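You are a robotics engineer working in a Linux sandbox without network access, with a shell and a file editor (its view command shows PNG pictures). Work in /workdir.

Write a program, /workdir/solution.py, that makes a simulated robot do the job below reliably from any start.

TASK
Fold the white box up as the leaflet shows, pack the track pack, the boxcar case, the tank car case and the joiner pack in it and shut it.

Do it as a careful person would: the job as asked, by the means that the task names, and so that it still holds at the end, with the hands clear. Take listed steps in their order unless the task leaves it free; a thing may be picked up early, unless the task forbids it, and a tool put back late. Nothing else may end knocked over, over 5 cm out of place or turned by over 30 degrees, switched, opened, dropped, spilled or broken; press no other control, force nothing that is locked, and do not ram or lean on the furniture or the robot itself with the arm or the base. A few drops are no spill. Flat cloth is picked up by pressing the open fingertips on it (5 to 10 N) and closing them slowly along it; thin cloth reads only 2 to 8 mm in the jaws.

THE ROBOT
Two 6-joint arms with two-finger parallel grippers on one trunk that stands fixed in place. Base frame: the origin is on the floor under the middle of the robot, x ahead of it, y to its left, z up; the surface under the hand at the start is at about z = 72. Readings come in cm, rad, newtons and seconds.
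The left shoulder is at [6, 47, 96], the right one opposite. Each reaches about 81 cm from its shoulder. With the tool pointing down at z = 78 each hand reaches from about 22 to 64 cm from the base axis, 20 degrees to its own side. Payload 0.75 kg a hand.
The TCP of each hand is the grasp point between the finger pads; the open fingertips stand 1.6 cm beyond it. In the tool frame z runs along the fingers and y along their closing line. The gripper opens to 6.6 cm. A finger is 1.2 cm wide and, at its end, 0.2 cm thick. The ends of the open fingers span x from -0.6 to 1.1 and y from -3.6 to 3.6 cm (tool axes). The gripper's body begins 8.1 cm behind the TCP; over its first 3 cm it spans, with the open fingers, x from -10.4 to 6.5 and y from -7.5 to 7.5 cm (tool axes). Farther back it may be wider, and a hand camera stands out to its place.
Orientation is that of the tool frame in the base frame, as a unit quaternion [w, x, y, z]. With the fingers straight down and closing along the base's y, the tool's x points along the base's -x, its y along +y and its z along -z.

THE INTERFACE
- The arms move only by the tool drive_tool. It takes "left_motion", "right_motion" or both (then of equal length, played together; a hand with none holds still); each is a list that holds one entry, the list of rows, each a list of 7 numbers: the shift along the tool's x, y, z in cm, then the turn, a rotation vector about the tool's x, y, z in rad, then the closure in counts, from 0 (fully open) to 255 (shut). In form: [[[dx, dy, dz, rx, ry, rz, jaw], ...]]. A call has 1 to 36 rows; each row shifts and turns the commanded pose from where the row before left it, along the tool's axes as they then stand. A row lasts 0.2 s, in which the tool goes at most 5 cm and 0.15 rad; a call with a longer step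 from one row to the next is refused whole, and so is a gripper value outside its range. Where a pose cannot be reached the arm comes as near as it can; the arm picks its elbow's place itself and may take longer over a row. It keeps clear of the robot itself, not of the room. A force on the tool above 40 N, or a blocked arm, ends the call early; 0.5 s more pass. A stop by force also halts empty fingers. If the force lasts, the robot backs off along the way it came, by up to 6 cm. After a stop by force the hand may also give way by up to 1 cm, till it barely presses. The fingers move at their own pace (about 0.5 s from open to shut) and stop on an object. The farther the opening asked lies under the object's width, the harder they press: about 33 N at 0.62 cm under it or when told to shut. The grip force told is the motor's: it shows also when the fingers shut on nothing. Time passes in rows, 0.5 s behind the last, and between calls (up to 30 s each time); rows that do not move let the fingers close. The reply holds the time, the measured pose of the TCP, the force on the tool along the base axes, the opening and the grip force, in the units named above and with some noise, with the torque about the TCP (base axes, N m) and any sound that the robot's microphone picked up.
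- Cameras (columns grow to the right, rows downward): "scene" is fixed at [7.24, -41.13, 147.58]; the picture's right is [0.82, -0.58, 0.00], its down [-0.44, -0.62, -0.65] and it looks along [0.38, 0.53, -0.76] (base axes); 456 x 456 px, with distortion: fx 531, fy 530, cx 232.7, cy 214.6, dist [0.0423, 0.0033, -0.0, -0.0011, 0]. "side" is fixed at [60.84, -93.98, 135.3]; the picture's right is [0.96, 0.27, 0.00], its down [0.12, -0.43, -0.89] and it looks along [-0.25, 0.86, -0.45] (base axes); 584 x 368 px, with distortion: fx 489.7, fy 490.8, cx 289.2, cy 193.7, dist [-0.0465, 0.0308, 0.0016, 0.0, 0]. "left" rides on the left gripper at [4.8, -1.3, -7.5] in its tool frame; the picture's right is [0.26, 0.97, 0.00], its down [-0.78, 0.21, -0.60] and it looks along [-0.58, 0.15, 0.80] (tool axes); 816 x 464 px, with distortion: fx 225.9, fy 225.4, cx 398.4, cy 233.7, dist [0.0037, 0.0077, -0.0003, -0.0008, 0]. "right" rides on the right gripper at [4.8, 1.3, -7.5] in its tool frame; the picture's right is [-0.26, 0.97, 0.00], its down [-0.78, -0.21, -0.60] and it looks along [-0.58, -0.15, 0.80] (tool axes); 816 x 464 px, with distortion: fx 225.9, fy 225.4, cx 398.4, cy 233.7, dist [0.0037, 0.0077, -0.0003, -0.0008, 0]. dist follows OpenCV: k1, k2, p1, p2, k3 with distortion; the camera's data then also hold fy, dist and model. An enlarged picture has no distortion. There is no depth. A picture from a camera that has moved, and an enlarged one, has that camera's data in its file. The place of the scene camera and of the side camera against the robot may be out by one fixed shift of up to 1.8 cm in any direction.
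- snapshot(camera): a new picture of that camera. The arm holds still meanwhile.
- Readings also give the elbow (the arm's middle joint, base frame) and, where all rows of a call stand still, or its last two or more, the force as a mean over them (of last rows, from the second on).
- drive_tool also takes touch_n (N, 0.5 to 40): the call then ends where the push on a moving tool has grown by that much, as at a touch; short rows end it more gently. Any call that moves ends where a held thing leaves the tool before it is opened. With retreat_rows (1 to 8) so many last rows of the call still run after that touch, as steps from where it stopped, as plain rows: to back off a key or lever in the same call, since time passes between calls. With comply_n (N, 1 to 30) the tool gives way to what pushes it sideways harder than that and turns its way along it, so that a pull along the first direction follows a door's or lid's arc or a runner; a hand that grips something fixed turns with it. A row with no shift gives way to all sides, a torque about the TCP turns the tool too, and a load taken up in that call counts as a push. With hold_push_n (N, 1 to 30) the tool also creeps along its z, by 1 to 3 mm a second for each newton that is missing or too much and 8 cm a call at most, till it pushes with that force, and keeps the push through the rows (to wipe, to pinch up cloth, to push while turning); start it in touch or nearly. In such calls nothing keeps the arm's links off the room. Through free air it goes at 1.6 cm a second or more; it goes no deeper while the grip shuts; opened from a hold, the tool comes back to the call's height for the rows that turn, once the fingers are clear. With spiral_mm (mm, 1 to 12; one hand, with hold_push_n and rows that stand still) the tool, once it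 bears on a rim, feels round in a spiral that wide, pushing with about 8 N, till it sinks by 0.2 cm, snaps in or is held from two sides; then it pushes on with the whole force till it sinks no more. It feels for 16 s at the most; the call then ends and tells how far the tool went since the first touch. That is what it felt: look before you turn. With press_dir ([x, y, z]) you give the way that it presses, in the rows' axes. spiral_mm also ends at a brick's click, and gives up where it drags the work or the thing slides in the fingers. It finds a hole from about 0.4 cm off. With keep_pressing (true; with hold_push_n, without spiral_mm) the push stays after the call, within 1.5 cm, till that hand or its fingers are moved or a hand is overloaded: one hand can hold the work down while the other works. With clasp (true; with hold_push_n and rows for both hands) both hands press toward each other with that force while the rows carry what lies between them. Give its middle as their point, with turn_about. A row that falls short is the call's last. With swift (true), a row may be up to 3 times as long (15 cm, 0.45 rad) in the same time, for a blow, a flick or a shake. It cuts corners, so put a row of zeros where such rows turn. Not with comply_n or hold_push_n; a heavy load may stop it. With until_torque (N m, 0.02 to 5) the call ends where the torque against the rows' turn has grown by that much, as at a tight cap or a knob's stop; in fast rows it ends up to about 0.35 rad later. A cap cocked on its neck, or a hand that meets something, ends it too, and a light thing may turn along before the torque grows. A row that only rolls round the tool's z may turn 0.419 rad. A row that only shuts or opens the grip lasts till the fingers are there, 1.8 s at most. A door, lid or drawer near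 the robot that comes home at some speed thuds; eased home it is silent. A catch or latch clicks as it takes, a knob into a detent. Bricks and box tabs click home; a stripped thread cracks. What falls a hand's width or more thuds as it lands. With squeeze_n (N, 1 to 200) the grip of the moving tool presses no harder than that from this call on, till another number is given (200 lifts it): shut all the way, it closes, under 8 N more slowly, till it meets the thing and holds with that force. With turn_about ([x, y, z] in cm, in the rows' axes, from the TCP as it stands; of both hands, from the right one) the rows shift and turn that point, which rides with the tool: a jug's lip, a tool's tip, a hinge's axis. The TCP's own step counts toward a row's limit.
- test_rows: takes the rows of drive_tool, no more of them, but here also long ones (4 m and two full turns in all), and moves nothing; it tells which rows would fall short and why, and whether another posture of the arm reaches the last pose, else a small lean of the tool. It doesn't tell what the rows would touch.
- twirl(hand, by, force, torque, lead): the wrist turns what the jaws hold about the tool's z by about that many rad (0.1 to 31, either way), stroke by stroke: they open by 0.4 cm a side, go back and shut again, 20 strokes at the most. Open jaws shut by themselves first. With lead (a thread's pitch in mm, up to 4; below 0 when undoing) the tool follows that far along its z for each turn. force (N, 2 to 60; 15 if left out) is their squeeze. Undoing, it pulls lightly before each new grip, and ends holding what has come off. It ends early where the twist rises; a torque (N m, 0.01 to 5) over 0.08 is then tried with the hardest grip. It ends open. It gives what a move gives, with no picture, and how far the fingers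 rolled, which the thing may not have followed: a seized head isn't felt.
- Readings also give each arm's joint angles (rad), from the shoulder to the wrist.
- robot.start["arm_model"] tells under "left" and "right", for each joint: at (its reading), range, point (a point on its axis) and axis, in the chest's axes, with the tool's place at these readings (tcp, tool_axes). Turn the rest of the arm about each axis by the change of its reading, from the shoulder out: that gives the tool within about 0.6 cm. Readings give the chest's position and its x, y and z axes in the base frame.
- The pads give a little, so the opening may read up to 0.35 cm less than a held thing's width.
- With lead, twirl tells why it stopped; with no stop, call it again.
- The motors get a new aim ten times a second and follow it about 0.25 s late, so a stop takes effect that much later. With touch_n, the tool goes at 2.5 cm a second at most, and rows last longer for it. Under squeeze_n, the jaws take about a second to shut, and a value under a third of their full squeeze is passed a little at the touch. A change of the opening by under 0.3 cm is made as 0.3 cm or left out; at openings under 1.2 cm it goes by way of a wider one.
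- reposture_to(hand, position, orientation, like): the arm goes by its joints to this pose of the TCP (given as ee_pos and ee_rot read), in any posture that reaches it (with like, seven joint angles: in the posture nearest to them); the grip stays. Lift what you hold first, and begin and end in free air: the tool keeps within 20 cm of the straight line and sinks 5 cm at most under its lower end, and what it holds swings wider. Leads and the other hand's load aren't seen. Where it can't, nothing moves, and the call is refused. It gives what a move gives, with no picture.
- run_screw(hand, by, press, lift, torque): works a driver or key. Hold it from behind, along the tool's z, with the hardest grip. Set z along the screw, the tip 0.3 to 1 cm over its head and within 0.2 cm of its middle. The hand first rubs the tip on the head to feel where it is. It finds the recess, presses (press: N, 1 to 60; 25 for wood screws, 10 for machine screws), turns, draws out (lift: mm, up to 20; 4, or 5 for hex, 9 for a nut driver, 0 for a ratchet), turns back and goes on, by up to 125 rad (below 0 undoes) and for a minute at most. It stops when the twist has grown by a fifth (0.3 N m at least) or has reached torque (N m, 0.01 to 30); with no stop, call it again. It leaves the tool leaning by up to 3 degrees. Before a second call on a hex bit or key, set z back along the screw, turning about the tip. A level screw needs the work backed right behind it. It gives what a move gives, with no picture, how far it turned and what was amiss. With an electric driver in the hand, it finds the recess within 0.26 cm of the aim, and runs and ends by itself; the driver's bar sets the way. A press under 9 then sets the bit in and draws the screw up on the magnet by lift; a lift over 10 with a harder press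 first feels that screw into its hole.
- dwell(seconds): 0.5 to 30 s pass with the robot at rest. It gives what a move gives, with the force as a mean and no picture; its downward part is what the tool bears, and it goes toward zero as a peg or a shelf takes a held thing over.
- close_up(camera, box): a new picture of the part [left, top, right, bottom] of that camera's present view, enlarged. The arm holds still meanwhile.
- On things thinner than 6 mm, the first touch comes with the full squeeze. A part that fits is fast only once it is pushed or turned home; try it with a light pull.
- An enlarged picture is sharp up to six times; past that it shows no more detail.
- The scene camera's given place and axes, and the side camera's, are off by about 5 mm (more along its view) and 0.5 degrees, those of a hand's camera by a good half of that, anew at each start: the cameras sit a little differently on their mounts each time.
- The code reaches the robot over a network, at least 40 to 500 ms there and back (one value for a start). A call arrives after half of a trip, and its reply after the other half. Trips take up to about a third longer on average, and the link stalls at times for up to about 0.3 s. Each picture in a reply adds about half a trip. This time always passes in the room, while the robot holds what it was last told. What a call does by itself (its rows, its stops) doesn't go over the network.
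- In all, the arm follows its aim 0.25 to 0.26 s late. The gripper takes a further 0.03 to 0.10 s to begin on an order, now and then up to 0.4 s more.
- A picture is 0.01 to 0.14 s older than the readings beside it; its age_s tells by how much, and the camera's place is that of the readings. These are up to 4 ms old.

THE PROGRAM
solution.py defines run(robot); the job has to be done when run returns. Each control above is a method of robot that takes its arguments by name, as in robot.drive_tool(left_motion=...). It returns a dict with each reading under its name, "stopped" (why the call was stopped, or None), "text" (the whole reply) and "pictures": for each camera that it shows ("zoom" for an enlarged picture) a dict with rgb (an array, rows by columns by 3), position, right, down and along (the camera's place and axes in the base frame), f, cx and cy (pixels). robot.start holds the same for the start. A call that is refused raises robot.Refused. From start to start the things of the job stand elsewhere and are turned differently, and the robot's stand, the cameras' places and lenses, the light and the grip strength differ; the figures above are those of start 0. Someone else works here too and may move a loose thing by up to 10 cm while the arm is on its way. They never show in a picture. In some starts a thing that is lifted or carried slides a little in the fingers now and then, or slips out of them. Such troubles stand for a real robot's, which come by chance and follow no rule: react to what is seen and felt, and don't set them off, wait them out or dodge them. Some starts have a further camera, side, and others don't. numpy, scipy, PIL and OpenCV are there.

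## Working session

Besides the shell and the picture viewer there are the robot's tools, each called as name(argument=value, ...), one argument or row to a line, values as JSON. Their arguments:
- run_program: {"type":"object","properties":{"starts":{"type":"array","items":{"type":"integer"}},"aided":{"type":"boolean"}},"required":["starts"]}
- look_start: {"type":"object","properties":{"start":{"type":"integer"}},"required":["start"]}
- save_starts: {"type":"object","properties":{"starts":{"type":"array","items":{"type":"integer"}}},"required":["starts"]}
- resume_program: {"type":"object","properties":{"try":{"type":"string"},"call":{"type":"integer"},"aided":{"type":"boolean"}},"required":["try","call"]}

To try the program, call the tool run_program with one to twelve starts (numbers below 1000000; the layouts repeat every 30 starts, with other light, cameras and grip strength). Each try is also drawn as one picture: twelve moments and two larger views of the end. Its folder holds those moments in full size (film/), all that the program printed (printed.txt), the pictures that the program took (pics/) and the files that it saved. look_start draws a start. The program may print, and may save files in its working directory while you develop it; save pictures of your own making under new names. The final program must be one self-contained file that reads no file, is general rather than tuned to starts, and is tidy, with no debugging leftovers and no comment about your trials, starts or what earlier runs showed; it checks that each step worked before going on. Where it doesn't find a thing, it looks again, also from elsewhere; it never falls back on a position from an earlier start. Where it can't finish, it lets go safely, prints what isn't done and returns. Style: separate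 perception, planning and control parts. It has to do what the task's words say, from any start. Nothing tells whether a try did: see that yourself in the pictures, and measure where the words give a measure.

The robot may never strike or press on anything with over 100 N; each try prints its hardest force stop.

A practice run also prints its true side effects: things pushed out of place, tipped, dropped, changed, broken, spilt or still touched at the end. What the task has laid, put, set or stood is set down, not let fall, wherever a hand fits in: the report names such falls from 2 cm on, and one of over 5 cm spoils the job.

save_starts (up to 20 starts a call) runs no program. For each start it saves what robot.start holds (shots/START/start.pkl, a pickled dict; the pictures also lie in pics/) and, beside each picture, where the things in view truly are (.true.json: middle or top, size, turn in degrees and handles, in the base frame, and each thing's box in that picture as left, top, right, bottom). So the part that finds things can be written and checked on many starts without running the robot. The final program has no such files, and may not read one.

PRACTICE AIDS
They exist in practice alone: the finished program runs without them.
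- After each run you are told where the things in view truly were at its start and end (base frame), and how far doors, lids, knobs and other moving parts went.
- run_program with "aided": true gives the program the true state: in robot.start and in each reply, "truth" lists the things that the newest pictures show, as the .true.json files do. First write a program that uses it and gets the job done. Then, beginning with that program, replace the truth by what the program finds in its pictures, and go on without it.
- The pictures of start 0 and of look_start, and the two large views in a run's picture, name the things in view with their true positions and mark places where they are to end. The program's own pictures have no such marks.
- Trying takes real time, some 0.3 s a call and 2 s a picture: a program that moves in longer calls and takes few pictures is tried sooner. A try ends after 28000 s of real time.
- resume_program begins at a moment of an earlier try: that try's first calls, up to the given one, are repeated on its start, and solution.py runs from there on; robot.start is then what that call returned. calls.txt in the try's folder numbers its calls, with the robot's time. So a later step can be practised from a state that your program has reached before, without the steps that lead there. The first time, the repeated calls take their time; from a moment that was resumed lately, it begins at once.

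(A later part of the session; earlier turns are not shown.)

run_program(
  starts=[37,38,46,59,51,32],
  aided=true,
)

```text
start 37: the program ran to its end; ended at 2548 s after 927 calls; force stops 0; side effects: none; picture: runs/064_start37/film.png
truly, at the start (base frame, cm): white box middle [42.2, 20.7, 72.1], turned -16.0 degrees; track pack middle [39.8, -16.4, 73.5], turned 85.0 degrees; white box inside top [42.3, 20.8, 72.2], turned -16.0 degrees; boxcar case middle [53.7, -18.0, 73.6], turned 86.0 degrees; tank car case middle [46.8, -17.2, 73.6], turned 79.0 degrees; joiner pack middle [32.9, -15.5, 73.6], turned 77.0 degrees; white box left side middle [31.0, 23.9, 72.1], turned to 0.0 degrees (shut 90.0, open 0.0); white box front wall middle [39.2, 10.1, 72.1], turned to -0.0 degrees (shut 90.0, open 0.0); white box left front ear middle [28.0, 13.2, 72.1], turned to -0.0 degrees (shut 90.0, open 0.0); white box wall top middle [38.4, 7.3, 72.1], turned to -0.0 degrees (shut 90.0, open 0.0); white box back wall middle [45.2, 31.4, 72.1], turned to -0.0 degrees (shut 90.0, open 0.0); white box inner wall middle [37.7, 4.7, 72.1], turned to -0.0 degrees (shut 90.0, open 0.0); white box left back ear middle [34.0, 34.5, 72.1], turned to 0.0 degrees (shut 90.0, open 0.0); white box right side middle [53.5, 17.5, 72.1], turned to 0.0 degrees (shut 90.0, open 0.0); packing board middle [43.3, -16.8, 72.3], turned 83.0 degrees; white box right front ear middle [50.4, 6.8, 72.1], turned to -0.0 degrees (shut 90.0, open 0.0)
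truly, at the end (base frame, cm): white box middle [40.3, 3.2, 72.1], turned -4.0 degrees; track pack middle [35.6, 3.7, 73.1], turned 84.0 degrees; white box inside top [40.3, 3.3, 72.2], turned -4.0 degrees; boxcar case middle [39.0, 0.9, 73.2], turned 81.0 degrees; tank car case middle [44.6, 0.4, 73.2], turned 88.0 degrees; joiner pack middle [43.2, 7.5, 73.2], turned -6.0 degrees; packing board middle [43.3, -16.8, 72.3], turned 83.0 degrees; white box wall top middle [39.6, -5.0, 77.3], turned to 88.5 degrees (shut 90.0, open 0.0); white box left front ear middle [33.5, -4.5, 74.7], turned to 89.6 degrees (shut 90.0, open 0.0); white box front wall middle [39.6, -5.3, 74.7], turned to 89.5 degrees (shut 90.0, open 0.0); white box inner wall middle [39.7, -4.7, 74.8], turned to 90.7 degrees (shut 90.0, open 0.0); white box lid flap middle [39.7, -4.4, 74.6], turned to 86.0 degrees (shut 90.0, open 0.0); white box left back ear middle [34.6, 11.9, 74.7], turned to 89.5 degrees (shut 90.0, open 0.0); white box right front ear middle [45.8, -5.5, 74.7], turned to 89.6 degrees (shut 90.0, open 0.0); white box back wall middle [40.9, 11.7, 74.7], turned to 87.9 degrees (shut 90.0, open 0.0)
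truly, parts that move: white box left side turns from 90 (shut) to 0 (open) degrees: 0 at the start, 0 to 157.6 on the way, 89.7 at the end; white box front wall turns from 90 (shut) to 0 (open) degrees: -0 at the start, -1.2 to 90.5 on the way, 89.5 at the end; white box left front ear turns from 90 (shut) to 0 (open) degrees: -0 at the start, -61.4 to 156.5 on the way, 89.6 at the end; white box wall top turns from 90 (shut) to 0 (open) degrees: -0 at the start, -0.2 to 102.5 on the way, 88.5 at the end; white box back wall turns from 90 (shut) to 0 (open) degrees: -0 at the start, -1.5 to 90.5 on the way, 87.9 at the end; white box inner wall turns from 90 (shut) to 0 (open) degrees: -0 at the start, -0.2 to 100 on the way, 90.7 at the end; white box left back ear turns from 90 (shut) to 0 (open) degrees: 0 at the start, -62.2 to 156.2 on the way, 89.5 at the end; white box right side turns from 90 (shut) to 0 (open) degrees: 0 at the start, 0 to 154.6 on the way, 89.4 at the end
Trying to pack the box: the tank car case has moved
undone []

start 38: the program ran to its end; ended at 2640 s after 654 calls; force stops 0; side effects: none; picture: runs/064_start38/film.png
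truly, at the start (base frame, cm): white box middle [41.2, 6.9, 72.1], turned -11.0 degrees; track pack middle [45.5, -16.6, 73.7], turned 72.0 degrees; white box inside top [41.2, 7.0, 72.2], turned -11.0 degrees; boxcar case middle [58.6, -21.3, 73.7], turned 73.0 degrees; tank car case middle [52.0, -18.9, 73.8], turned 66.0 degrees; joiner pack middle [38.9, -14.2, 73.8], turned 64.0 degrees; packing board middle [48.8, -17.7, 72.4], turned 70.0 degrees; white box inner wall middle [38.0, -9.5, 72.1], turned to -0.0 degrees (shut 90.0, open 0.0); white box left side middle [29.7, 9.1, 72.1], turned to -0.0 degrees (shut 90.0, open 0.0); white box wall top middle [38.6, -6.7, 72.1], turned to -0.0 degrees (shut 90.0, open 0.0); white box left front ear middle [27.6, -1.8, 72.1], turned to -0.0 degrees (shut 90.0, open 0.0); white box front wall middle [39.1, -4.0, 72.1], turned to -0.1 degrees (shut 90.0, open 0.0); white box left back ear middle [31.8, 19.9, 72.1], turned to -0.0 degrees (shut 90.0, open 0.0); white box back wall middle [43.3, 17.8, 72.1], turned to 0.0 degrees (shut 90.0, open 0.0); white box right side middle [52.7, 4.7, 72.1], turned to 0.0 degrees (shut 90.0, open 0.0); white box right front ear middle [50.6, -6.2, 72.1], turned to -0.0 degrees (shut 90.0, open 0.0)
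truly, at the end (base frame, cm): white box middle [33.8, 12.4, 72.1], turned -1.0 degrees; track pack middle [44.0, -13.6, 74.3], turned 125.0 degrees; white box inside top [33.8, 12.5, 72.2], turned -1.0 degrees; boxcar case middle [55.5, -9.7, 73.8], turned 93.0 degrees; tank car case middle [48.7, -9.9, 73.8], turned 87.0 degrees; joiner pack middle [34.8, -10.4, 73.7], turned 87.0 degrees; white box lid flap middle [34.3, 44.5, 72.1], turned to 0.1 degrees (shut 90.0, open 0.0); white box left lid wing middle [23.4, 34.7, 72.1], turned to 0.1 degrees (shut 90.0, open 0.0); white box lid middle [34.2, 34.2, 72.1], turned to 0.1 degrees (shut 90.0, open 0.0); white box right lid wing middle [45.0, 34.3, 72.1], turned to 0.2 degrees (shut 90.0, open 0.0); white box left back ear middle [27.5, 20.7, 74.8], turned to 91.5 degrees (shut 90.0, open 0.0); white box back wall middle [34.0, 23.5, 72.1], turned to -0.1 degrees (shut 90.0, open 0.0); white box right back ear middle [40.3, 20.4, 74.7], turned to 92.1 degrees (shut 90.0, open 0.0); packing board middle [45.3, -9.8, 72.4], turned 91.0 degrees; white box inner wall middle [33.5, -4.3, 72.1], turned to -0.0 degrees (shut 90.0, open 0.0); white box left side middle [24.6, 12.6, 74.7], turned to 87.8 degrees (shut 90.0, open 0.0)
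truly, parts that move: white box inner wall turns from 90 (shut) to 0 (open) degrees: -0 at the start, -0.2 to 8.9 on the way, -0 at the end; white box left side turns from 90 (shut) to 0 (open) degrees: -0 at the start, -0 to 151.7 on the way, 87.8 at the end; white box wall top turns from 90 (shut) to 0 (open) degrees: -0 at the start, -1 to 7.6 on the way, -0 at the end; white box left front ear turns from 90 (shut) to 0 (open) degrees: -0 at the start, -39.3 to 154.8 on the way, 88.3 at the end; white box front wall turns from 90 (shut) to 0 (open) degrees: -0.1 at the start, -14.5 to 1.4 on the way, 0 at the end; white box left back ear turns from 90 (shut) to 0 (open) degrees: -0 at the start, -39.2 to 157.2 on the way, 91.5 at the end; white box back wall turns from 90 (shut) to 0 (open) degrees: 0 at the start, -3.7 to 0.9 on the way, -0.1 at the end; white box right side turns from 90 (shut) to 0 (open) degrees: 0 at the start, 0 to 152.6 on the way, 89.5 at the end
Trying to latch the front wall: the box does not look as expected
Trying to latch the front wall: the box does not look as expected
Trying to latch the front wall: the box does not look as expected
Trying to latch the front wall: the box does not look as expected
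Trying to latch the front wall: the box does not look as expected
Trying to latch the front wall: the box does not look as expected
Trying to latch the front wall: the box does not look as expected
Trying to latch the front wall: the box does not look as expected
Trying to latch the front wall: the box does not look as expected
undone ['latch the front wall', 'fold the right wing', 'fold the left wing', 'fold the tuck flap', 'raise the back wall', 'pack the box', 'check the packs', 'shut the lid']

start 46: the program ran to its end; ended at 2944 s after 1040 calls; force stops 0; side effects: none; picture: runs/064_start46/film.png
truly, at the start (base frame, cm): white box middle [47.1, 30.4, 72.1], turned -1.0 degrees; track pack middle [55.5, -6.2, 73.5], turned -88.0 degrees; white box inside top [47.1, 30.6, 72.2], turned -1.0 degrees; boxcar case middle [41.5, -6.3, 73.6], turned -87.0 degrees; tank car case middle [48.5, -6.3, 73.6], turned -94.0 degrees; joiner pack middle [62.5, -6.2, 73.6], turned -96.0 degrees; white box left front ear middle [35.2, 19.6, 72.1], turned to -0.0 degrees (shut 90.0, open 0.0); white box left side middle [35.4, 30.7, 72.1], turned to 0.0 degrees (shut 90.0, open 0.0); white box front wall middle [46.8, 19.4, 72.1], turned to -0.0 degrees (shut 90.0, open 0.0); white box wall top middle [46.8, 16.5, 72.1], turned to -0.0 degrees (shut 90.0, open 0.0); white box inner wall middle [46.7, 13.7, 72.1], turned to -0.0 degrees (shut 90.0, open 0.0); white box left back ear middle [35.7, 41.7, 72.1], turned to 0.0 degrees (shut 90.0, open 0.0); white box back wall middle [47.3, 41.5, 72.1], turned to -0.0 degrees (shut 90.0, open 0.0); white box right front ear middle [58.5, 19.0, 72.1], turned to -0.0 degrees (shut 90.0, open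 0.0); white box right side middle [58.8, 30.2, 72.1], turned to 0.0 degrees (shut 90.0, open 0.0); white box right back ear middle [59.0, 41.2, 72.1], turned to 0.0 degrees (shut 90.0, open 0.0)
truly, at the end (base frame, cm): white box middle [43.3, 16.0, 72.1], turned 22.0 degrees; track pack middle [55.5, -6.2, 73.5], turned -88.0 degrees; white box inside top [43.2, 16.1, 72.2], turned 22.0 degrees; boxcar case middle [40.7, 10.8, 73.2], turned -69.0 degrees; tank car case middle [48.5, -6.3, 73.6], turned -94.0 degrees; joiner pack middle [62.5, -6.2, 73.6], turned -96.0 degrees; white box lid flap middle [33.6, 40.3, 86.3], turned to 50.7 degrees (shut 90.0, open 0.0); white box left lid wing middle [28.6, 30.2, 81.2], turned to 100.0 degrees (shut 90.0, open 0.0); white box lid middle [36.0, 34.1, 79.4], turned to 7.1 degrees (shut 90.0, open 0.0); white box right lid wing middle [44.2, 36.4, 81.2], turned to 99.4 degrees (shut 90.0, open 0.0); white box back wall middle [39.3, 25.9, 73.4], turned to 28.9 degrees (shut 90.0, open 0.0); white box left back ear middle [34.3, 21.3, 74.7], turned to 89.2 degrees (shut 90.0, open 0.0); white box right back ear middle [46.1, 25.9, 74.7], turned to 89.9 degrees (shut 90.0, open 0.0); white box left side middle [34.8, 12.6, 74.7], turned to 89.1 degrees (shut 90.0, open 0.0); white box right side middle [51.8, 19.3, 74.7], turned to 89.7 degrees (shut 90.0, open 0.0)
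truly, parts that move: white box left front ear turns from 90 (shut) to 0 (open) degrees: -0 at the start, -34.2 to 156.3 on the way, 89.6 at the end; white box left side turns from 90 (shut) to 0 (open) degrees: 0 at the start, 0 to 152.7 on the way, 89.1 at the end; white box front wall turns from 90 (shut) to 0 (open) degrees: -0 at the start, -4 to 90.5 on the way, 89.5 at the end; white box wall top turns from 90 (shut) to 0 (open) degrees: -0 at the start, -0.2 to 102.1 on the way, 88.6 at the end; white box inner wall turns from 90 (shut) to 0 (open) degrees: -0 at the start, -0 to 105.3 on the way, 90.6 at the end; white box left back ear turns from 90 (shut) to 0 (open) degrees: 0 at the start, -34.1 to 153.9 on the way, 89.2 at the end; white box back wall turns from 90 (shut) to 0 (open) degrees: -0 at the start, -1.7 to 29.7 on the way, 28.9 at the end; white box right front ear turns from 90 (shut) to 0 (open) degrees: -0 at the start, -16 to 156.9 on the way, 89.6 at the end
Trying to fold the left wing: the left lid wing does not stay up
Trying to pack the box: no hand can reach the work
Trying to pack the box: no hand can reach the work
Trying to pack the box: no hand can reach the work
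Trying to pack the box: no hand can reach the work
Trying to pack the box: no hand can reach the work
Trying to pack the box: no hand can reach the work
Trying to pack the box: no hand can reach the work
Trying to pack the box: no hand can reach the work
Trying to pack the box: no hand can reach the work
undone ['pack the box', 'check the packs', 'shut the lid']

start 59: the program ran to its end; ended at 3190 s after 1129 calls; force stops 5, the hardest at 48 N; side effects: none; picture: runs/064_start59/film.png
truly, at the start (base frame, cm): white box middle [42.8, 32.2, 72.1], turned 0.0 degrees; track pack middle [39.5, -4.2, 73.5], turned 49.0 degrees; white box inside top [42.8, 32.3, 72.2], turned 0.0 degrees; boxcar case middle [49.7, -13.7, 73.6], turned 50.0 degrees; tank car case middle [44.6, -8.9, 73.6], turned 43.0 degrees; joiner pack middle [34.4, 0.6, 73.6], turned 41.0 degrees; packing board middle [42.1, -6.6, 72.3], turned 47.0 degrees; white box left front ear middle [31.1, 21.2, 72.1], turned to -0.0 degrees (shut 90.0, open 0.0); white box inner wall middle [42.7, 15.5, 72.1], turned to 0.0 degrees (shut 90.0, open 0.0); white box wall top middle [42.7, 18.3, 72.1], turned to -0.0 degrees (shut 90.0, open 0.0); white box front wall middle [42.7, 21.1, 72.1], turned to -0.0 degrees (shut 90.0, open 0.0); white box left side middle [31.1, 32.3, 72.1], turned to -0.0 degrees (shut 90.0, open 0.0); white box right front ear middle [54.4, 21.0, 72.1], turned to -0.0 degrees (shut 90.0, open 0.0); white box left back ear middle [31.3, 43.3, 72.1], turned to 0.0 degrees (shut 90.0, open 0.0); white box right side middle [54.5, 32.1, 72.1], turned to -0.0 degrees (shut 90.0, open 0.0); white box back wall middle [42.9, 43.3, 72.1], turned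 to -0.0 degrees (shut 90.0, open 0.0)
truly, at the end (base frame, cm): white box middle [35.2, 15.2, 72.1], turned 15.0 degrees; track pack middle [29.0, 13.4, 73.1], turned 105.0 degrees; white box inside top [35.2, 15.3, 72.2], turned 15.0 degrees; boxcar case middle [33.4, 12.3, 73.2], turned 105.0 degrees; tank car case middle [39.9, 12.7, 73.2], turned 95.0 degrees; joiner pack middle [35.6, 19.1, 73.2], turned 10.0 degrees; white box lid flap middle [28.6, 40.3, 86.7], turned to 52.3 degrees (shut 90.0, open 0.0); white box right lid wing middle [38.7, 35.2, 81.5], turned to 96.9 degrees (shut 90.0, open 0.0); white box lid middle [30.2, 34.0, 79.6], turned to 5.8 degrees (shut 90.0, open 0.0); white box left lid wing middle [22.3, 30.9, 81.5], turned to 98.0 degrees (shut 90.0, open 0.0); white box back wall middle [32.5, 25.5, 73.4], turned to 31.0 degrees (shut 90.0, open 0.0); white box right back ear middle [39.2, 24.8, 74.7], turned to 89.7 degrees (shut 90.0, open 0.0); white box left back ear middle [27.0, 21.6, 74.7], turned to 88.9 degrees (shut 90.0, open 0.0); white box right side middle [44.0, 17.5, 74.7], turned to 90.1 degrees (shut 90.0, open 0.0); packing board middle [42.6, -8.1, 72.3], turned 48.0 degrees; white box left side middle [26.4, 12.9, 74.7], turned to 90.3 degrees (shut 90.0, open 0.0)
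truly, parts that move: white box left front ear turns from 90 (shut) to 0 (open) degrees: -0 at the start, -40 to 157.3 on the way, 89.6 at the end; white box inner wall turns from 90 (shut) to 0 (open) degrees: 0 at the start, -0.1 to 105.5 on the way, 90.2 at the end; white box wall top turns from 90 (shut) to 0 (open) degrees: -0 at the start, -0.2 to 102.1 on the way, 89 at the end; white box front wall turns from 90 (shut) to 0 (open) degrees: -0 at the start, -3.4 to 90.5 on the way, 89.5 at the end; white box left side turns from 90 (shut) to 0 (open) degrees: -0 at the start, -0 to 151.2 on the way, 90.3 at the end; white box right front ear turns from 90 (shut) to 0 (open) degrees: -0 at the start, -47.6 to 158.3 on the way, 89.6 at the end; white box left back ear turns from 90 (shut) to 0 (open) degrees: 0 at the start, -39.9 to 156.8 on the way, 88.9 at the end; white box right side turns from 90 (shut) to 0 (open) degrees: -0 at the start, -0 to 153.1 on the way, 90.1 at the end
Trying to pack the box: stopped in row 1 (left hand): the force on the tool passed its limit at 42 N (the readings are from after the stop); the commanded pose is now the measured one
Trying to pack the box: no hand can reach the work
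Trying to pack the box: no hand can reach the work
Trying to check the packs: stopped in row 1 (left hand): the arm was blocked; the commanded pose is now the measured one
Trying to check the packs: stopped in row 1 (left hand): the force on the tool passed its limit at 46 N (the readings are from after the stop); the commanded pose is now the measured one
Trying to check the packs: stopped in row 4 (left hand): the force on the tool passed its limit at 40 N (the readings are from after the stop); the commanded pose is now the measured one
Trying to check the packs: stopped in row 1 (left hand): the force on the tool passed its limit at 48 N (the readings are from after the stop); the commanded pose is now the measured one
Trying to check the packs: stopped in row 2 (left hand): the force on the tool passed its limit at 45 N (the readings are from after the stop); the commanded pose is now the measured one
Trying to check the packs: no hand can reach the work
Trying to check the packs: no hand can reach the work
Trying to check the packs: no hand can reach the work
Trying to check the packs: no hand can reach the work
undone ['check the packs', 'shut the lid']

start 51: the program ran to its end; ended at 3137 s after 1037 calls; force stops 0; side effects: none; picture: runs/064_start51/film.png
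truly, at the start (base frame, cm): white box middle [45.4, 22.8, 72.1], turned -23.0 degrees; track pack middle [45.6, -8.9, 73.5], turned 118.0 degrees; white box inside top [45.5, 22.9, 72.2], turned -23.0 degrees; boxcar case middle [58.2, -2.8, 73.6], turned 119.0 degrees; tank car case middle [51.9, -5.9, 73.6], turned 112.0 degrees; joiner pack middle [39.4, -12.0, 73.6], turned 110.0 degrees; packing board middle [48.8, -7.4, 72.3], turned 116.0 degrees; white box left front ear middle [30.3, 17.1, 72.1], turned to -0.0 degrees (shut 90.0, open 0.0); white box wall top middle [40.0, 10.0, 72.1], turned to -0.0 degrees (shut 90.0, open 0.0); white box front wall middle [41.1, 12.6, 72.1], turned to -0.0 degrees (shut 90.0, open 0.0); white box inner wall middle [38.9, 7.4, 72.1], turned to -0.0 degrees (shut 90.0, open 0.0); white box left side middle [34.7, 27.4, 72.1], turned to 0.0 degrees (shut 90.0, open 0.0); white box right front ear middle [51.8, 8.0, 72.1], turned to -0.0 degrees (shut 90.0, open 0.0); white box right side middle [56.2, 18.2, 72.1], turned to 0.0 degrees (shut 90.0, open 0.0); white box left back ear middle [39.0, 37.5, 72.1], turned to 0.0 degrees (shut 90.0, open 0.0); white box back wall middle [49.8, 33.0, 72.1], turned to -0.0 degrees (shut 90.0, open 0.0)
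truly, at the end (base frame, cm): white box middle [29.3, 8.4, 72.1], turned -5.0 degrees; track pack middle [24.4, 8.8, 73.1], turned 85.0 degrees; boxcar case middle [29.2, 6.1, 73.2], turned 85.0 degrees; tank car case middle [34.9, 5.7, 73.2], turned 90.0 degrees; joiner pack middle [32.2, 12.5, 73.2], turned 176.0 degrees; white box back wall middle [30.1, 16.9, 74.7], turned to 87.8 degrees (shut 90.0, open 0.0); white box left back ear middle [23.7, 17.1, 74.7], turned to 89.5 degrees (shut 90.0, open 0.0); white box right back ear middle [36.4, 16.0, 74.7], turned to 89.5 degrees (shut 90.0, open 0.0); white box wall top middle [28.6, 0.1, 77.3], turned to 89.6 degrees (shut 90.0, open 0.0); white box front wall middle [28.6, -0.1, 74.7], turned to 89.5 degrees (shut 90.0, open 0.0); white box right front ear middle [34.8, -0.4, 74.7], turned to 89.6 degrees (shut 90.0, open 0.0); white box lid middle [29.4, 8.9, 77.0], turned to 94.1 degrees (shut 90.0, open 0.0); white box inner wall middle [28.7, 0.4, 74.7], turned to 89.6 degrees (shut 90.0, open 0.0); packing board middle [48.8, -7.4, 72.3], turned 116.0 degrees; white box lid flap middle [28.7, 0.8, 74.5], turned to 85.8 degrees (shut 90.0, open 0.0); white box left front ear middle [22.5, 0.7, 74.7], turned to 89.6 degrees (shut 90.0, open 0.0)
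truly, parts that move: white box left front ear turns from 90 (shut) to 0 (open) degrees: -0 at the start, -43.2 to 157.7 on the way, 89.6 at the end; white box wall top turns from 90 (shut) to 0 (open) degrees: -0 at the start, -0.2 to 102.3 on the way, 89.6 at the end; white box front wall turns from 90 (shut) to 0 (open) degrees: -0 at the start, -3.7 to 90.5 on the way, 89.5 at the end; white box inner wall turns from 90 (shut) to 0 (open) degrees: -0 at the start, -0.1 to 95.6 on the way, 89.6 at the end; white box left side turns from 90 (shut) to 0 (open) degrees: 0 at the start, 0 to 152.5 on the way, 89.5 at the end; white box right front ear turns from 90 (shut) to 0 (open) degrees: -0 at the start, -44.2 to 156.5 on the way, 89.6 at the end; white box right side turns from 90 (shut) to 0 (open) degrees: 0 at the start, 0 to 153 on the way, 89.5 at the end; white box left back ear turns from 90 (shut) to 0 (open) degrees: 0 at the start, -43.1 to 154.5 on the way, 89.5 at the end
undone []

start 32: the program ran to its end; ended at 2862 s after 1017 calls; force stops 0; side effects: none; picture: runs/064_start32/film.png
truly, at the start (base frame, cm): white box middle [40.1, 28.5, 72.1], turned 29.0 degrees; track pack middle [46.7, -8.8, 73.5], turned -102.0 degrees; white box inside top [40.1, 28.6, 72.2], turned 29.0 degrees; boxcar case middle [33.0, -5.6, 73.6], turned -101.0 degrees; tank car case middle [39.8, -7.2, 73.6], turned -108.0 degrees; joiner pack middle [53.5, -10.5, 73.6], turned -110.0 degrees; white box left side middle [29.9, 22.8, 72.1], turned to 0.0 degrees (shut 90.0, open 0.0); white box left front ear middle [35.4, 13.1, 72.1], turned to -0.0 degrees (shut 90.0, open 0.0); packing board middle [43.3, -8.0, 72.3], turned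 -104.0 degrees; white box front wall middle [45.5, 18.9, 72.1], turned to -0.0 degrees (shut 90.0, open 0.0); white box wall top middle [46.9, 16.4, 72.1], turned to -0.0 degrees (shut 90.0, open 0.0); white box inner wall middle [48.3, 14.0, 72.1], turned to -0.0 degrees (shut 90.0, open 0.0); white box left back ear middle [24.6, 32.4, 72.1], turned to 0.0 degrees (shut 90.0, open 0.0); white box back wall middle [34.7, 38.2, 72.1], turned to -0.0 degrees (shut 90.0, open 0.0); white box right side middle [50.3, 34.3, 72.1], turned to -0.0 degrees (shut 90.0, open 0.0); white box right front ear middle [55.8, 24.5, 72.1], turned to -0.0 degrees (shut 90.0, open 0.0)
truly, at the end (base frame, cm): white box middle [29.4, 14.9, 72.1], turned 1.0 degrees; track pack middle [24.5, 15.2, 73.1], turned -89.0 degrees; white box inside top [29.4, 15.0, 72.2], turned 1.0 degrees; boxcar case middle [28.1, 12.0, 73.2], turned 90.0 degrees; tank car case middle [33.5, 12.2, 73.2], turned -92.0 degrees; joiner pack middle [31.6, 19.4, 73.2], turned 0.0 degrees; white box back wall middle [29.2, 23.4, 74.7], turned to 87.8 degrees (shut 90.0, open 0.0); white box right back ear middle [35.6, 23.2, 74.7], turned to 89.5 degrees (shut 90.0, open 0.0); white box left back ear middle [22.9, 23.0, 74.7], turned to 89.6 degrees (shut 90.0, open 0.0); white box lid middle [29.4, 15.4, 77.0], turned to 94.1 degrees (shut 90.0, open 0.0); packing board middle [43.2, -8.3, 72.3], turned -103.0 degrees; white box right lid wing middle [37.8, 15.3, 75.0], turned to 99.2 degrees (shut 90.0, open 0.0); white box left lid wing middle [20.8, 14.9, 75.0], turned to 95.6 degrees (shut 90.0, open 0.0); white box right side middle [38.5, 15.1, 74.7], turned to 89.6 degrees (shut 90.0, open 0.0);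 white box left side middle [20.3, 14.7, 74.7], turned to 89.5 degrees (shut 90.0, open 0.0)
truly, parts that move: white box left side turns from 90 (shut) to 0 (open) degrees: 0 at the start, 0 to 150.9 on the way, 89.5 at the end; white box left front ear turns from 90 (shut) to 0 (open) degrees: -0 at the start, -38.2 to 156.8 on the way, 89.6 at the end; white box front wall turns from 90 (shut) to 0 (open) degrees: -0 at the start, -4.2 to 90.5 on the way, 89.5 at the end; white box wall top turns from 90 (shut) to 0 (open) degrees: -0 at the start, -0.3 to 101.8 on the way, 89 at the end; white box inner wall turns from 90 (shut) to 0 (open) degrees: -0 at the start, -0.1 to 94.6 on the way, 90.2 at the end; white box left back ear turns from 90 (shut) to 0 (open) degrees: 0 at the start, -38.2 to 156.9 on the way, 89.6 at the end; white box back wall turns from 90 (shut) to 0 (open) degrees: -0 at the start, -1.2 to 90.5 on the way, 87.8 at the end; white box right side turns from 90 (shut) to 0 (open) degrees: -0 at the start, -0 to 148.5 on the way, 89.6 at the end
undone []
```

```bash
cd /workdir; echo 46; grep -n -A400 "== raise the back" runs/064_start46/diag.txt | cut -d- -f2- | cut -c1-170 | head -36; echo 59; grep -A400 "== raise the back" runs/064_start59/diag.txt | cut -c1-190 | head -90
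```

```text
46
93:#878 t2354 == raise the back wall 
#878 t2354 shift [ 41.62  29.03 -20.1 ] [40. 12. 10.]
#885 t2378 obs 56 l 2 cpu1  x 41.6(-0.1) y 29.1(-0.2) yaw -20.1(-0.0)  
#886 t2385 app looked again
#899 t2412 obs 57 l 2 cpu1  x 39.8(+0.3) y 12.3(-0.3) yaw 9.9(+0.1)  
#926 t2498 obs 58 l 2 cpu4  x 40.7(-0.0) y 14.0(-0.4) yaw 16.9(+0.4) bw 29.6(-3.9) l 7.6(+3.0) {'lbe': (90, 85)} 
#926 t2498 == pack the box 
#931 t2520 spot track  2 0.57 0.6  [ 56.4  -7.  -89. ] err [ 0.4 -0.2  0.1] z [72.6, 74.4] tilt 0
#931 t2520 spot boxca  2 0.91 0.6  [ 42.4  -6.9 -88.5] err [ 0.3 -0.2 -0.4] z [72.6, 74.7] tilt 0
#931 t2520 spot tank   2 0.70 0.6  [49.3 -7.  87.5] err [ 0.2 -0.2  2.6] z [72.6, 74.7] tilt 0
#931 t2520 spot joine  2 0.94 0.6  [63.1 -7.1 83. ] err [ 0.1 -0.1  0.1] z [72.6, 74.6] tilt 0
#936 t2569 spot boxca  1 0.40 0.6  [ 42.1  -6.  -85.5] err [0.1 0.7 2.6] z [72.6, 74.7] tilt 0
#936 t2569 carry boxcar case left -30 0 1.1 1.1
#964 t2628 obs 59 l 4 cpu19  x 44.3(+0.0) y 15.6(-0.3) yaw 20.9(+0.3)  
#964 t2628 spot boxca  5 0.67 0.16  [-4.3 -3.8] err [ 0.1 -0.2 -0.6] z [72.2, 74.3] tilt 0
#969 t2653 spot boxca  2 0.66 0.16  [-4.2 -3.6] err [ 0.1 -0.1  2.6] z [72.2, 74.3] tilt 0
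#969 t2653 TROUBLE Trouble('no hand can reach the work') ['fill:2120', 'stow:2102', 'choose:1170']
#969 t2653 afresh
#973 t2678 obs 60 l 2 cpu1  x 44.3(+0.0) y 15.6(-0.3) yaw 20.9(+0.2)  
#973 t2678 == pack the box 1
#977 t2685 spot boxca  2 0.65 0.16  [-4.2 -3.7] err [ 0.1 -0.1  1.1] z [72.2, 74.3] tilt 0
#977 t2685 TROUBLE Trouble('no hand can reach the work') ['fill:2120', 'stow:2102', 'choose:1170']
#977 t2685 afresh
#982 t2712 obs 61 l 2 cpu1  x 44.3(+0.0) y 15.6(-0.3) yaw 20.9(+0.2)  
#982 t2712 == pack the box 2
#986 t2720 spot boxca  2 0.64 0.16  [-4.2 -3.7] err [ 0.1 -0.1  1.6] z [72.2, 74.3] tilt 0
#986 t2720 TROUBLE Trouble('no hand can reach the work') ['fill:2120', 'stow:2102', 'choose:1170']
#986 t2720 afresh
#991 t2747 obs 62 l 2 cpu1  x 44.3(+0.0) y 15.6(-0.3) yaw 20.9(+0.2)  
#991 t2747 == pack the box 3
#995 t2755 spot boxca  2 0.65 0.16  [-4.3 -3.7] err [ 0.1 -0.1 -0.4] z [72.2, 74.3] tilt 0
#995 t2755 TROUBLE Trouble('no hand can reach the work') ['fill:2120', 'stow:2102', 'choose:1170']
#995 t2755 afresh
#1000 t2779 obs 63 l 2 cpu1  x 44.3(-0.0) y 15.6(-0.3) yaw 20.9(+0.2)  
#1000 t2779 == pack the box 4
#1004 t2787 spot boxca  2 0.78 0.16  [-4.3 -3.8] err [ 0.1 -0.2 -0.6] z [72.2, 74.3] tilt 0
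59
#715 t1943 == raise the back wall 
#715 t1943 shift [ 32.85  27.1  -35.75] [31. 18.  5.]
#722 t1964 obs 40 l 2 cpu1  x 33.0(-0.1) y 27.3(-0.2) yaw -36.7(+0.8)  
#724 t1974 app looked again
#734 t1993 obs 41 l 2 cpu1  x 30.9(+0.1) y 18.5(-0.3) yaw 4.3(+0.4)  
#742 t2019 obs 42 r 2 cpu1  x 30.9(+0.2) y 18.5(-0.4) yaw 4.3(+0.2)  
#743 t2024 app looked again
#767 t2096 obs 43 l 2 cpu3  x 31.1(+0.1) y 18.4(-0.4) yaw 3.3(+1.1) bw 37.5(-5.5) l 7.5(+5.9)  
#767 t2096 == pack the box 
#772 t2115 spot track  2 0.74 0.6  [39.9 -3.8 50.5] err [ 0.3 -0.1  1.2] z [72.6, 74.4] tilt 0
#772 t2115 spot boxca  2 1.00 0.6  [ 50.3 -13.2  51. ] err [ 0.5 -0.1  0.7] z [72.6, 74.7] tilt 0
#772 t2115 spot tank   2 0.92 0.6  [45.  -8.6 43.2] err [ 0.3 -0.2 -0.1] z [72.6, 74.7] tilt 0
#772 t2115 spot joine  2 0.85 0.6  [34.7  0.8 39.8] err [ 0.2 -0.3 -1.6] z [72.6, 74.6] tilt 0
#776 t2165 spot joine  1 0.74 0.6  [34.6  1.  40.8] err [ 0.1 -0.1 -0.6] z [72.6, 74.6] tilt 0
#776 t2165 carry joiner pack left 0 0 2.1 2.1
#798 t2205 obs 44 l 2 cpu1  x 31.1(+0.1) y 18.4(-0.4) yaw 3.3(+1.0) {'bw': (38, 32), 'l': (8, 12)} 
#798 t2205 spot joine  3 0.92 0.16  [2.2 4.4] err [-0.  -0.2 -0.4] z [72.2, 74.2] tilt 0
#805 t2230 spot track  2 1.00 0.6  [39.7 -3.9 50. ] err [ 0.2 -0.2  0.7] z [72.6, 74.4] tilt 0
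#805 t2230 spot boxca  2 0.95 0.6  [ 50.1 -13.4  50.5] err [ 0.3 -0.3  0.2] z [72.6, 74.7] tilt 0
#805 t2230 spot tank   2 0.85 0.6  [44.9 -8.8 42. ] err [ 0.2 -0.4 -1.3] z [72.6, 74.7] tilt 0
#805 t2230 shift [31.25 18.01  4.33] [28. 18.  0.]
#813 t2286 obs 45 l 2 cpu1  x 31.1(+0.3) y 18.4(-0.3) yaw 3.3(+1.2) {'l': (8, 12)} 
#815 t2297 app looked again
#827 t2319 obs 46 l 2 cpu1  x 27.6(+0.2) y 18.3(-0.3) yaw -0.7(+0.7)  
#830 t2334 spot boxca  1 1.00 0.6  [ 50.2 -13.4  50.5] err [ 0.4 -0.3  0.2] z [72.6, 74.7] tilt 0
#830 t2334 carry boxcar case right 30 8 1.1 1.0
#851 t2369 obs 47 r 2 cpu1  x 27.4(+0.1) y 17.8(-0.4) yaw -0.7(+0.7) {'l': (7, 11)} 
#851 t2369 spot boxca  3 0.89 0.16  [ 0.3 -2.3] err [ 0.3 -0.3  0.2] z [72.2, 74.3] tilt 0
#855 t2377 spot track  2 1.00 0.6  [39.9 -3.8 50. ] err [ 0.3 -0.1  0.7] z [72.6, 74.4] tilt 0
#855 t2377 spot tank   2 0.99 0.6  [45.  -8.6 44. ] err [ 0.3 -0.2  0.7] z [72.6, 74.7] tilt 0
#855 t2377 shift [27.54 17.38 -0.03] [ 28.  16. -35.]
#864 t2429 obs 48 l 2 cpu1  x 27.4(+0.1) y 17.8(-0.2) yaw -0.7(+0.7) {'bw': (35, 31), 'l': (7, 12)} 
#866 t2440 app looked again
#882 t2476 obs 49 l 4 cpu6  x 26.4(+0.0) y 15.5(-0.3) yaw -38.7(+1.1) {'rlw': (97, 101)} tilt 1
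#885 t2488 spot tank   1 0.85 0.6  [45.2 -9.7 43.8] err [ 0.1 -0.2 -0.5] z [72.6, 74.7] tilt 0
#885 t2488 carry tank car case right 15 0 1.9 1.9
#907 t2523 obs 50 r 2 cpu1  x 26.7(-0.0) y 15.3(-0.2) yaw -40.7(+1.2)  tilt 1
#907 t2523 spot tank   3 0.89 0.16  [ 4.5 -2.4] err [ 0.1 -0.2  0.8] z [72.3, 74.5] tilt 1
#911 t2530 spot track  2 0.90 0.6  [40.3 -5.  49.8] err [ 0.3 -0.1 -0.5] z [72.6, 74.4] tilt 0
#916 t2571 spot track  1 0.50 0.6  [40.4 -4.8 52.7] err [0.4 0.1 2.4] z [72.6, 74.4] tilt 0
#916 t2571 carry track pack left -30 -8 0.4 0.4
#929 t2597 TROUBLE Trouble('stopped in row 1 (left hand): the force on the tool passed its limit at 42 N (the readings are from after the stop); the commanded pose is now the measured one') 
#929 t2597 afresh
#936 t2613 obs 51 l 2 cpu1  x 26.8(+0.1) y 15.2(-0.3) yaw -40.7(+1.2)  tilt 1
#936 t2613 == pack the box 1
#942 t2629 spot track UNSEEN 2 0.50 0.6  [40.4 -4.8 52.7] err [ 18.4 -23.5   6.4] z [72.1, 75.5] tilt 91
#948 t2644 spot track  3 0.60 0.16  [-6.8  1.1] err [0.4 1.4 3.5] z [72.1, 75.5] tilt 91
#948 t2644 TROUBLE Trouble('no hand can reach the work') ['fill:2120', 'stow:2102', 'choose:1170']
#948 t2644 afresh
#953 t2671 obs 52 l 2 cpu1  x 26.8(+0.1) y 15.2(-0.2) yaw -40.7(+0.6)  tilt 1
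#953 t2671 == pack the box 2
#957 t2678 spot track  2 0.46 0.16  [-6.5 -0.2] err [-0.2  0.3  0.5] z [72.1, 75.5] tilt 91
#957 t2678 TROUBLE Trouble('no hand can reach the work') ['fill:2120', 'stow:2102', 'choose:1170']
#957 t2678 afresh
#961 t2694 obs 53 l 2 cpu1  x 26.8(+0.1) y 15.2(-0.2) yaw -40.7(+0.7)  tilt 1
#961 t2694 == pack the box 3
#965 t2701 spot track  2 0.44 0.16  [-6.3 -0.1] err [0.  0.4 0.4] z [72.1, 75.5] tilt 91
#965 t2701 == check the packs 
#965 t2701 shift [ 26.94  15.   -40.02] [29.5 18.   0. ]
#972 t2717 TROUBLE Trouble('stopped in row 1 (left hand): the arm was blocked; the commanded pose is now the measured one') ['review:2126', 'arrange:1714', 'shift:2306', 'shift:1733', 'settl
#972 t2717 afresh
#982 t2748 obs 54 l 4 cpu28  x 27.1(-0.1) y 18.6(-0.3) yaw -15.7(+0.8)  tilt 1
#982 t2748 == check the packs 1
#982 t2748 shift [ 27.05  18.24 -14.91] [29.5 18.   0. ]
#990 t2790 obs 55 l 2 cpu1  x 27.1(-0.2) y 18.6(-0.2) yaw -15.7(+0.2)  tilt 1
#991 t2798 app looked again
#1007 t2833 obs 56 l 4 cpu17  x 34.6(+0.1) y 21.0(-0.1) yaw 6.3(+1.0)  
#1007 t2833 shift [34.77 20.88  7.34] [37. 18. 15.]
#1015 t2866 obs 57 l 2 cpu1  x 34.6(+0.1) y 21.0(-0.2) yaw 6.3(+1.0)  
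#1017 t2877 app looked again
#1026 t2895 obs 58 l 2 cpu1  x 36.9(+0.1) y 18.1(-0.1) yaw 14.3(+0.4)  
#1030 t2902 spot track  2 0.38 0  [ 28.4  16.1 -76.5] err [-0.8  0.1 -0.8] z [72.2, 75.4] tilt 90
#1030 t2902 spot boxca  2 0.59 0.16  [-5.1 -2.8] err [ 0.2 -0.1  1.9] z [72.2, 74.3] tilt 0
#1030 t2902 spot tank   2 0.82 0.16  [ 1.  -3.2] err [0.1 0.  1.7] z [72.2, 74.3] tilt 0
#1030 t2902 spot joine  2 1.00 0.16  [0.3 3.6] err [ 0.  -0.1  2. ] z [72.2, 74.2] tilt 0
#1032 t2923 spot boxca  1 0.65 0.16  [-5.2 -2.8] err [ 0.2 -0.1  0.9] z [72.2, 74.3] tilt 0
#1032 t2923 carry boxcar case left 0 0 2.1 0.6
#1037 t2928 TROUBLE Trouble('stopped in row 1 (left hand): the force on the tool passed its limit at 46 N (the readings are from after the stop); the commanded pose is now the measured one')
#1037 t2928 afresh
#1044 t2944 obs 59 l 2 cpu1  x 37.0(+0.2) y 17.1(-0.1) yaw 14.3(+0.2)  
#1044 t2944 == check the packs 2
#1048 t2952 spot boxca  2 0.79 0.16  [-5.1 -2.7] err [ 0.2 -0.2  0.7] z [72.2, 74.3] tilt 0
#1051 t2973 spot boxca  1 0.50 0.16  [-5.  -2.5] err [ 0.1 -0.  -0.3] z [72.2, 74.3] tilt 0
#1051 t2973 carry boxcar case left 0 0 2.1 0.5
#1053 t2976 TROUBLE Trouble('stopped in row 4 (left hand): the force on the tool passed its limit at 40 N (the readings are from after the stop); the commanded pose is now the measured one')
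#1053 t2976 afresh
#1060 t2992 obs 60 l 2 cpu1  x 36.7(+0.2) y 16.9(-0.2) yaw 13.3(+1.1)  
#1060 t2992 == check the packs 3
#1064 t3000 spot boxca  2 0.72 0.16  [-4.8 -2.5] err [ 0.2 -0.1 -0.8] z [72.2, 74.3] tilt 0
#1066 t3016 spot boxca  1 0.71 0.16  [-4.8 -2.5] err [ 0.2 -0.2  0.4] z [72.2, 74.3] tilt 0
```

```bash
cd /workdir && grep -v " lift " runs/064_start38/diag.txt | cut -c1-190 | head -42
```

```text
#0 t0 == find the box 
#60 t251 survey [ 41.55   6.57 -11.65] [ 41.2   6.9 -11. ] edge 22.1 wall 74.0 [61.8 22.5  1.5] {'boar': [48.9, -18.3, -20.5], 'trac': [45.6, -17.0, 70.9], 'boxc': [58.7, -21.9, 72.5], 'tank
#60 t251 == raise the right side wall 
#60 t251 shift [ 41.55   6.57 -11.65] [ 40.    20.   -11.65]
#75 t323 obs 0 l 2 cpu2  x 40.3(+0.1) y 18.9(+0.1) yaw -9.6(-0.4)  
#82 t348 obs 1 l 2 cpu2  x 40.3(+0.0) y 18.9(+0.1) yaw -9.6(-0.4)  
#83 t357 app looked again
#101 t398 obs 2 l 2 cpu1  x 40.3(+0.1) y 18.9(+0.1) yaw -10.6(+0.5) rs 0.8(+0.3)  
#108 t422 obs 3 l 2 cpu1  x 40.3(+0.1) y 18.9(+0.1) yaw -10.6(+0.5)  
#109 t430 app looked again
#127 t471 obs 4 l 2 cpu1  x 40.3(+0.1) y 18.8(+0.2) yaw -9.6(-0.5) rs 7.7(+0.7)  
#135 t498 obs 5 l 2 cpu1  x 40.3(+0.1) y 18.8(+0.2) yaw -9.6(-0.5)  
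#136 t505 app looked again
#148 t539 obs 6 l 2 cpu1  x 39.5(+0.0) y 18.7(+0.1) yaw -7.6(-0.3) rs 18.9(-0.4)  
#156 t566 obs 7 l 2 cpu1  x 39.5(+0.0) y 18.7(+0.1) yaw -7.6(-0.3)  
#158 t578 app looked again
#170 t610 obs 8 l 2 cpu1  x 38.5(+0.0) y 18.5(+0.2) yaw -5.6(+0.1) rs 31.1(-3.3)  
#178 t637 obs 9 l 2 cpu1  x 38.5(+0.1) y 18.5(+0.2) yaw -5.6(+0.0)  
#180 t648 app looked again
#192 t676 obs 10 l 2 cpu1  x 38.5(+0.0) y 18.5(+0.2) yaw -5.6(-0.1) rs 46.1(-2.3)  
#200 t703 obs 11 l 2 cpu1  x 38.5(+0.0) y 18.5(+0.2) yaw -5.6(-0.2)  
#202 t715 app looked again
#214 t743 obs 12 l 2 cpu1  x 38.7(-0.0) y 18.6(+0.1) yaw -6.6(+0.4) rs 61.5(-1.6)  
#222 t771 obs 13 l 2 cpu1  x 38.7(-0.0) y 18.6(+0.1) yaw -6.6(+0.4)  
#224 t782 app looked again
#240 t825 obs 14 l 2 cpu3  x 38.8(+0.0) y 18.6(+0.1) yaw -6.6(+0.2) rs 88.5(-0.7) rfe -22.7(+0.3) rbe -22.7(+0.9)  
#240 t825 == raise the left side wall 
#258 t863 obs 15 l 2 cpu1  x 39.0(+0.1) y 18.4(+0.1) yaw -6.6(-0.1) ls 8.0(+2.9)  
#273 t897 obs 16 l 2 cpu1  x 39.8(+0.1) y 18.0(+0.1) yaw -7.6(-0.3) ls 25.3(+2.7)  
#287 t931 obs 17 l 2 cpu1  x 40.7(+0.1) y 17.6(+0.1) yaw -8.6(-0.6) ls 37.5(+2.7)  
#301 t960 obs 18 l 2 cpu1  x 41.2(+0.1) y 17.4(+0.1) yaw -9.6(-0.6) ls 54.2(+2.2)  
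#320 t1003 obs 19 l 2 cpu3  x 41.6(+0.1) y 17.1(+0.1) yaw -10.6(-0.5) ls 87.6(-0.8) lfe -24.3(+0.2) lbe -24.3(-0.6)  
#320 t1003 == fold the ears in 
#320 t1003 shift [ 41.7   17.21 -11.11] [40. 26. -5.]
#327 t1036 obs 20 l 2 cpu1  x 41.6(+0.1) y 17.1(+0.2) yaw -10.6(-0.4)  
#328 t1045 app looked again
#340 t1067 obs 21 l 2 cpu1  x 40.0(+0.1) y 26.0(+0.2) yaw -4.6(-0.1)  
#347 t1088 obs 22 l 2 cpu1  x 40.0(-0.1) y 26.0(+0.1) yaw -4.6(+0.1)  
#348 t1094 app looked again
#368 t1157 obs 23 l 2 cpu2  x 40.3(+0.0) y 26.7(+0.0) yaw -4.6(-0.4) rfe 91.0(-1.3)  
#375 t1182 obs 24 l 2 cpu1  x 40.3(+0.1) y 26.7(+0.2) yaw -4.6(-0.4)  
#376 t1190 app looked again
```

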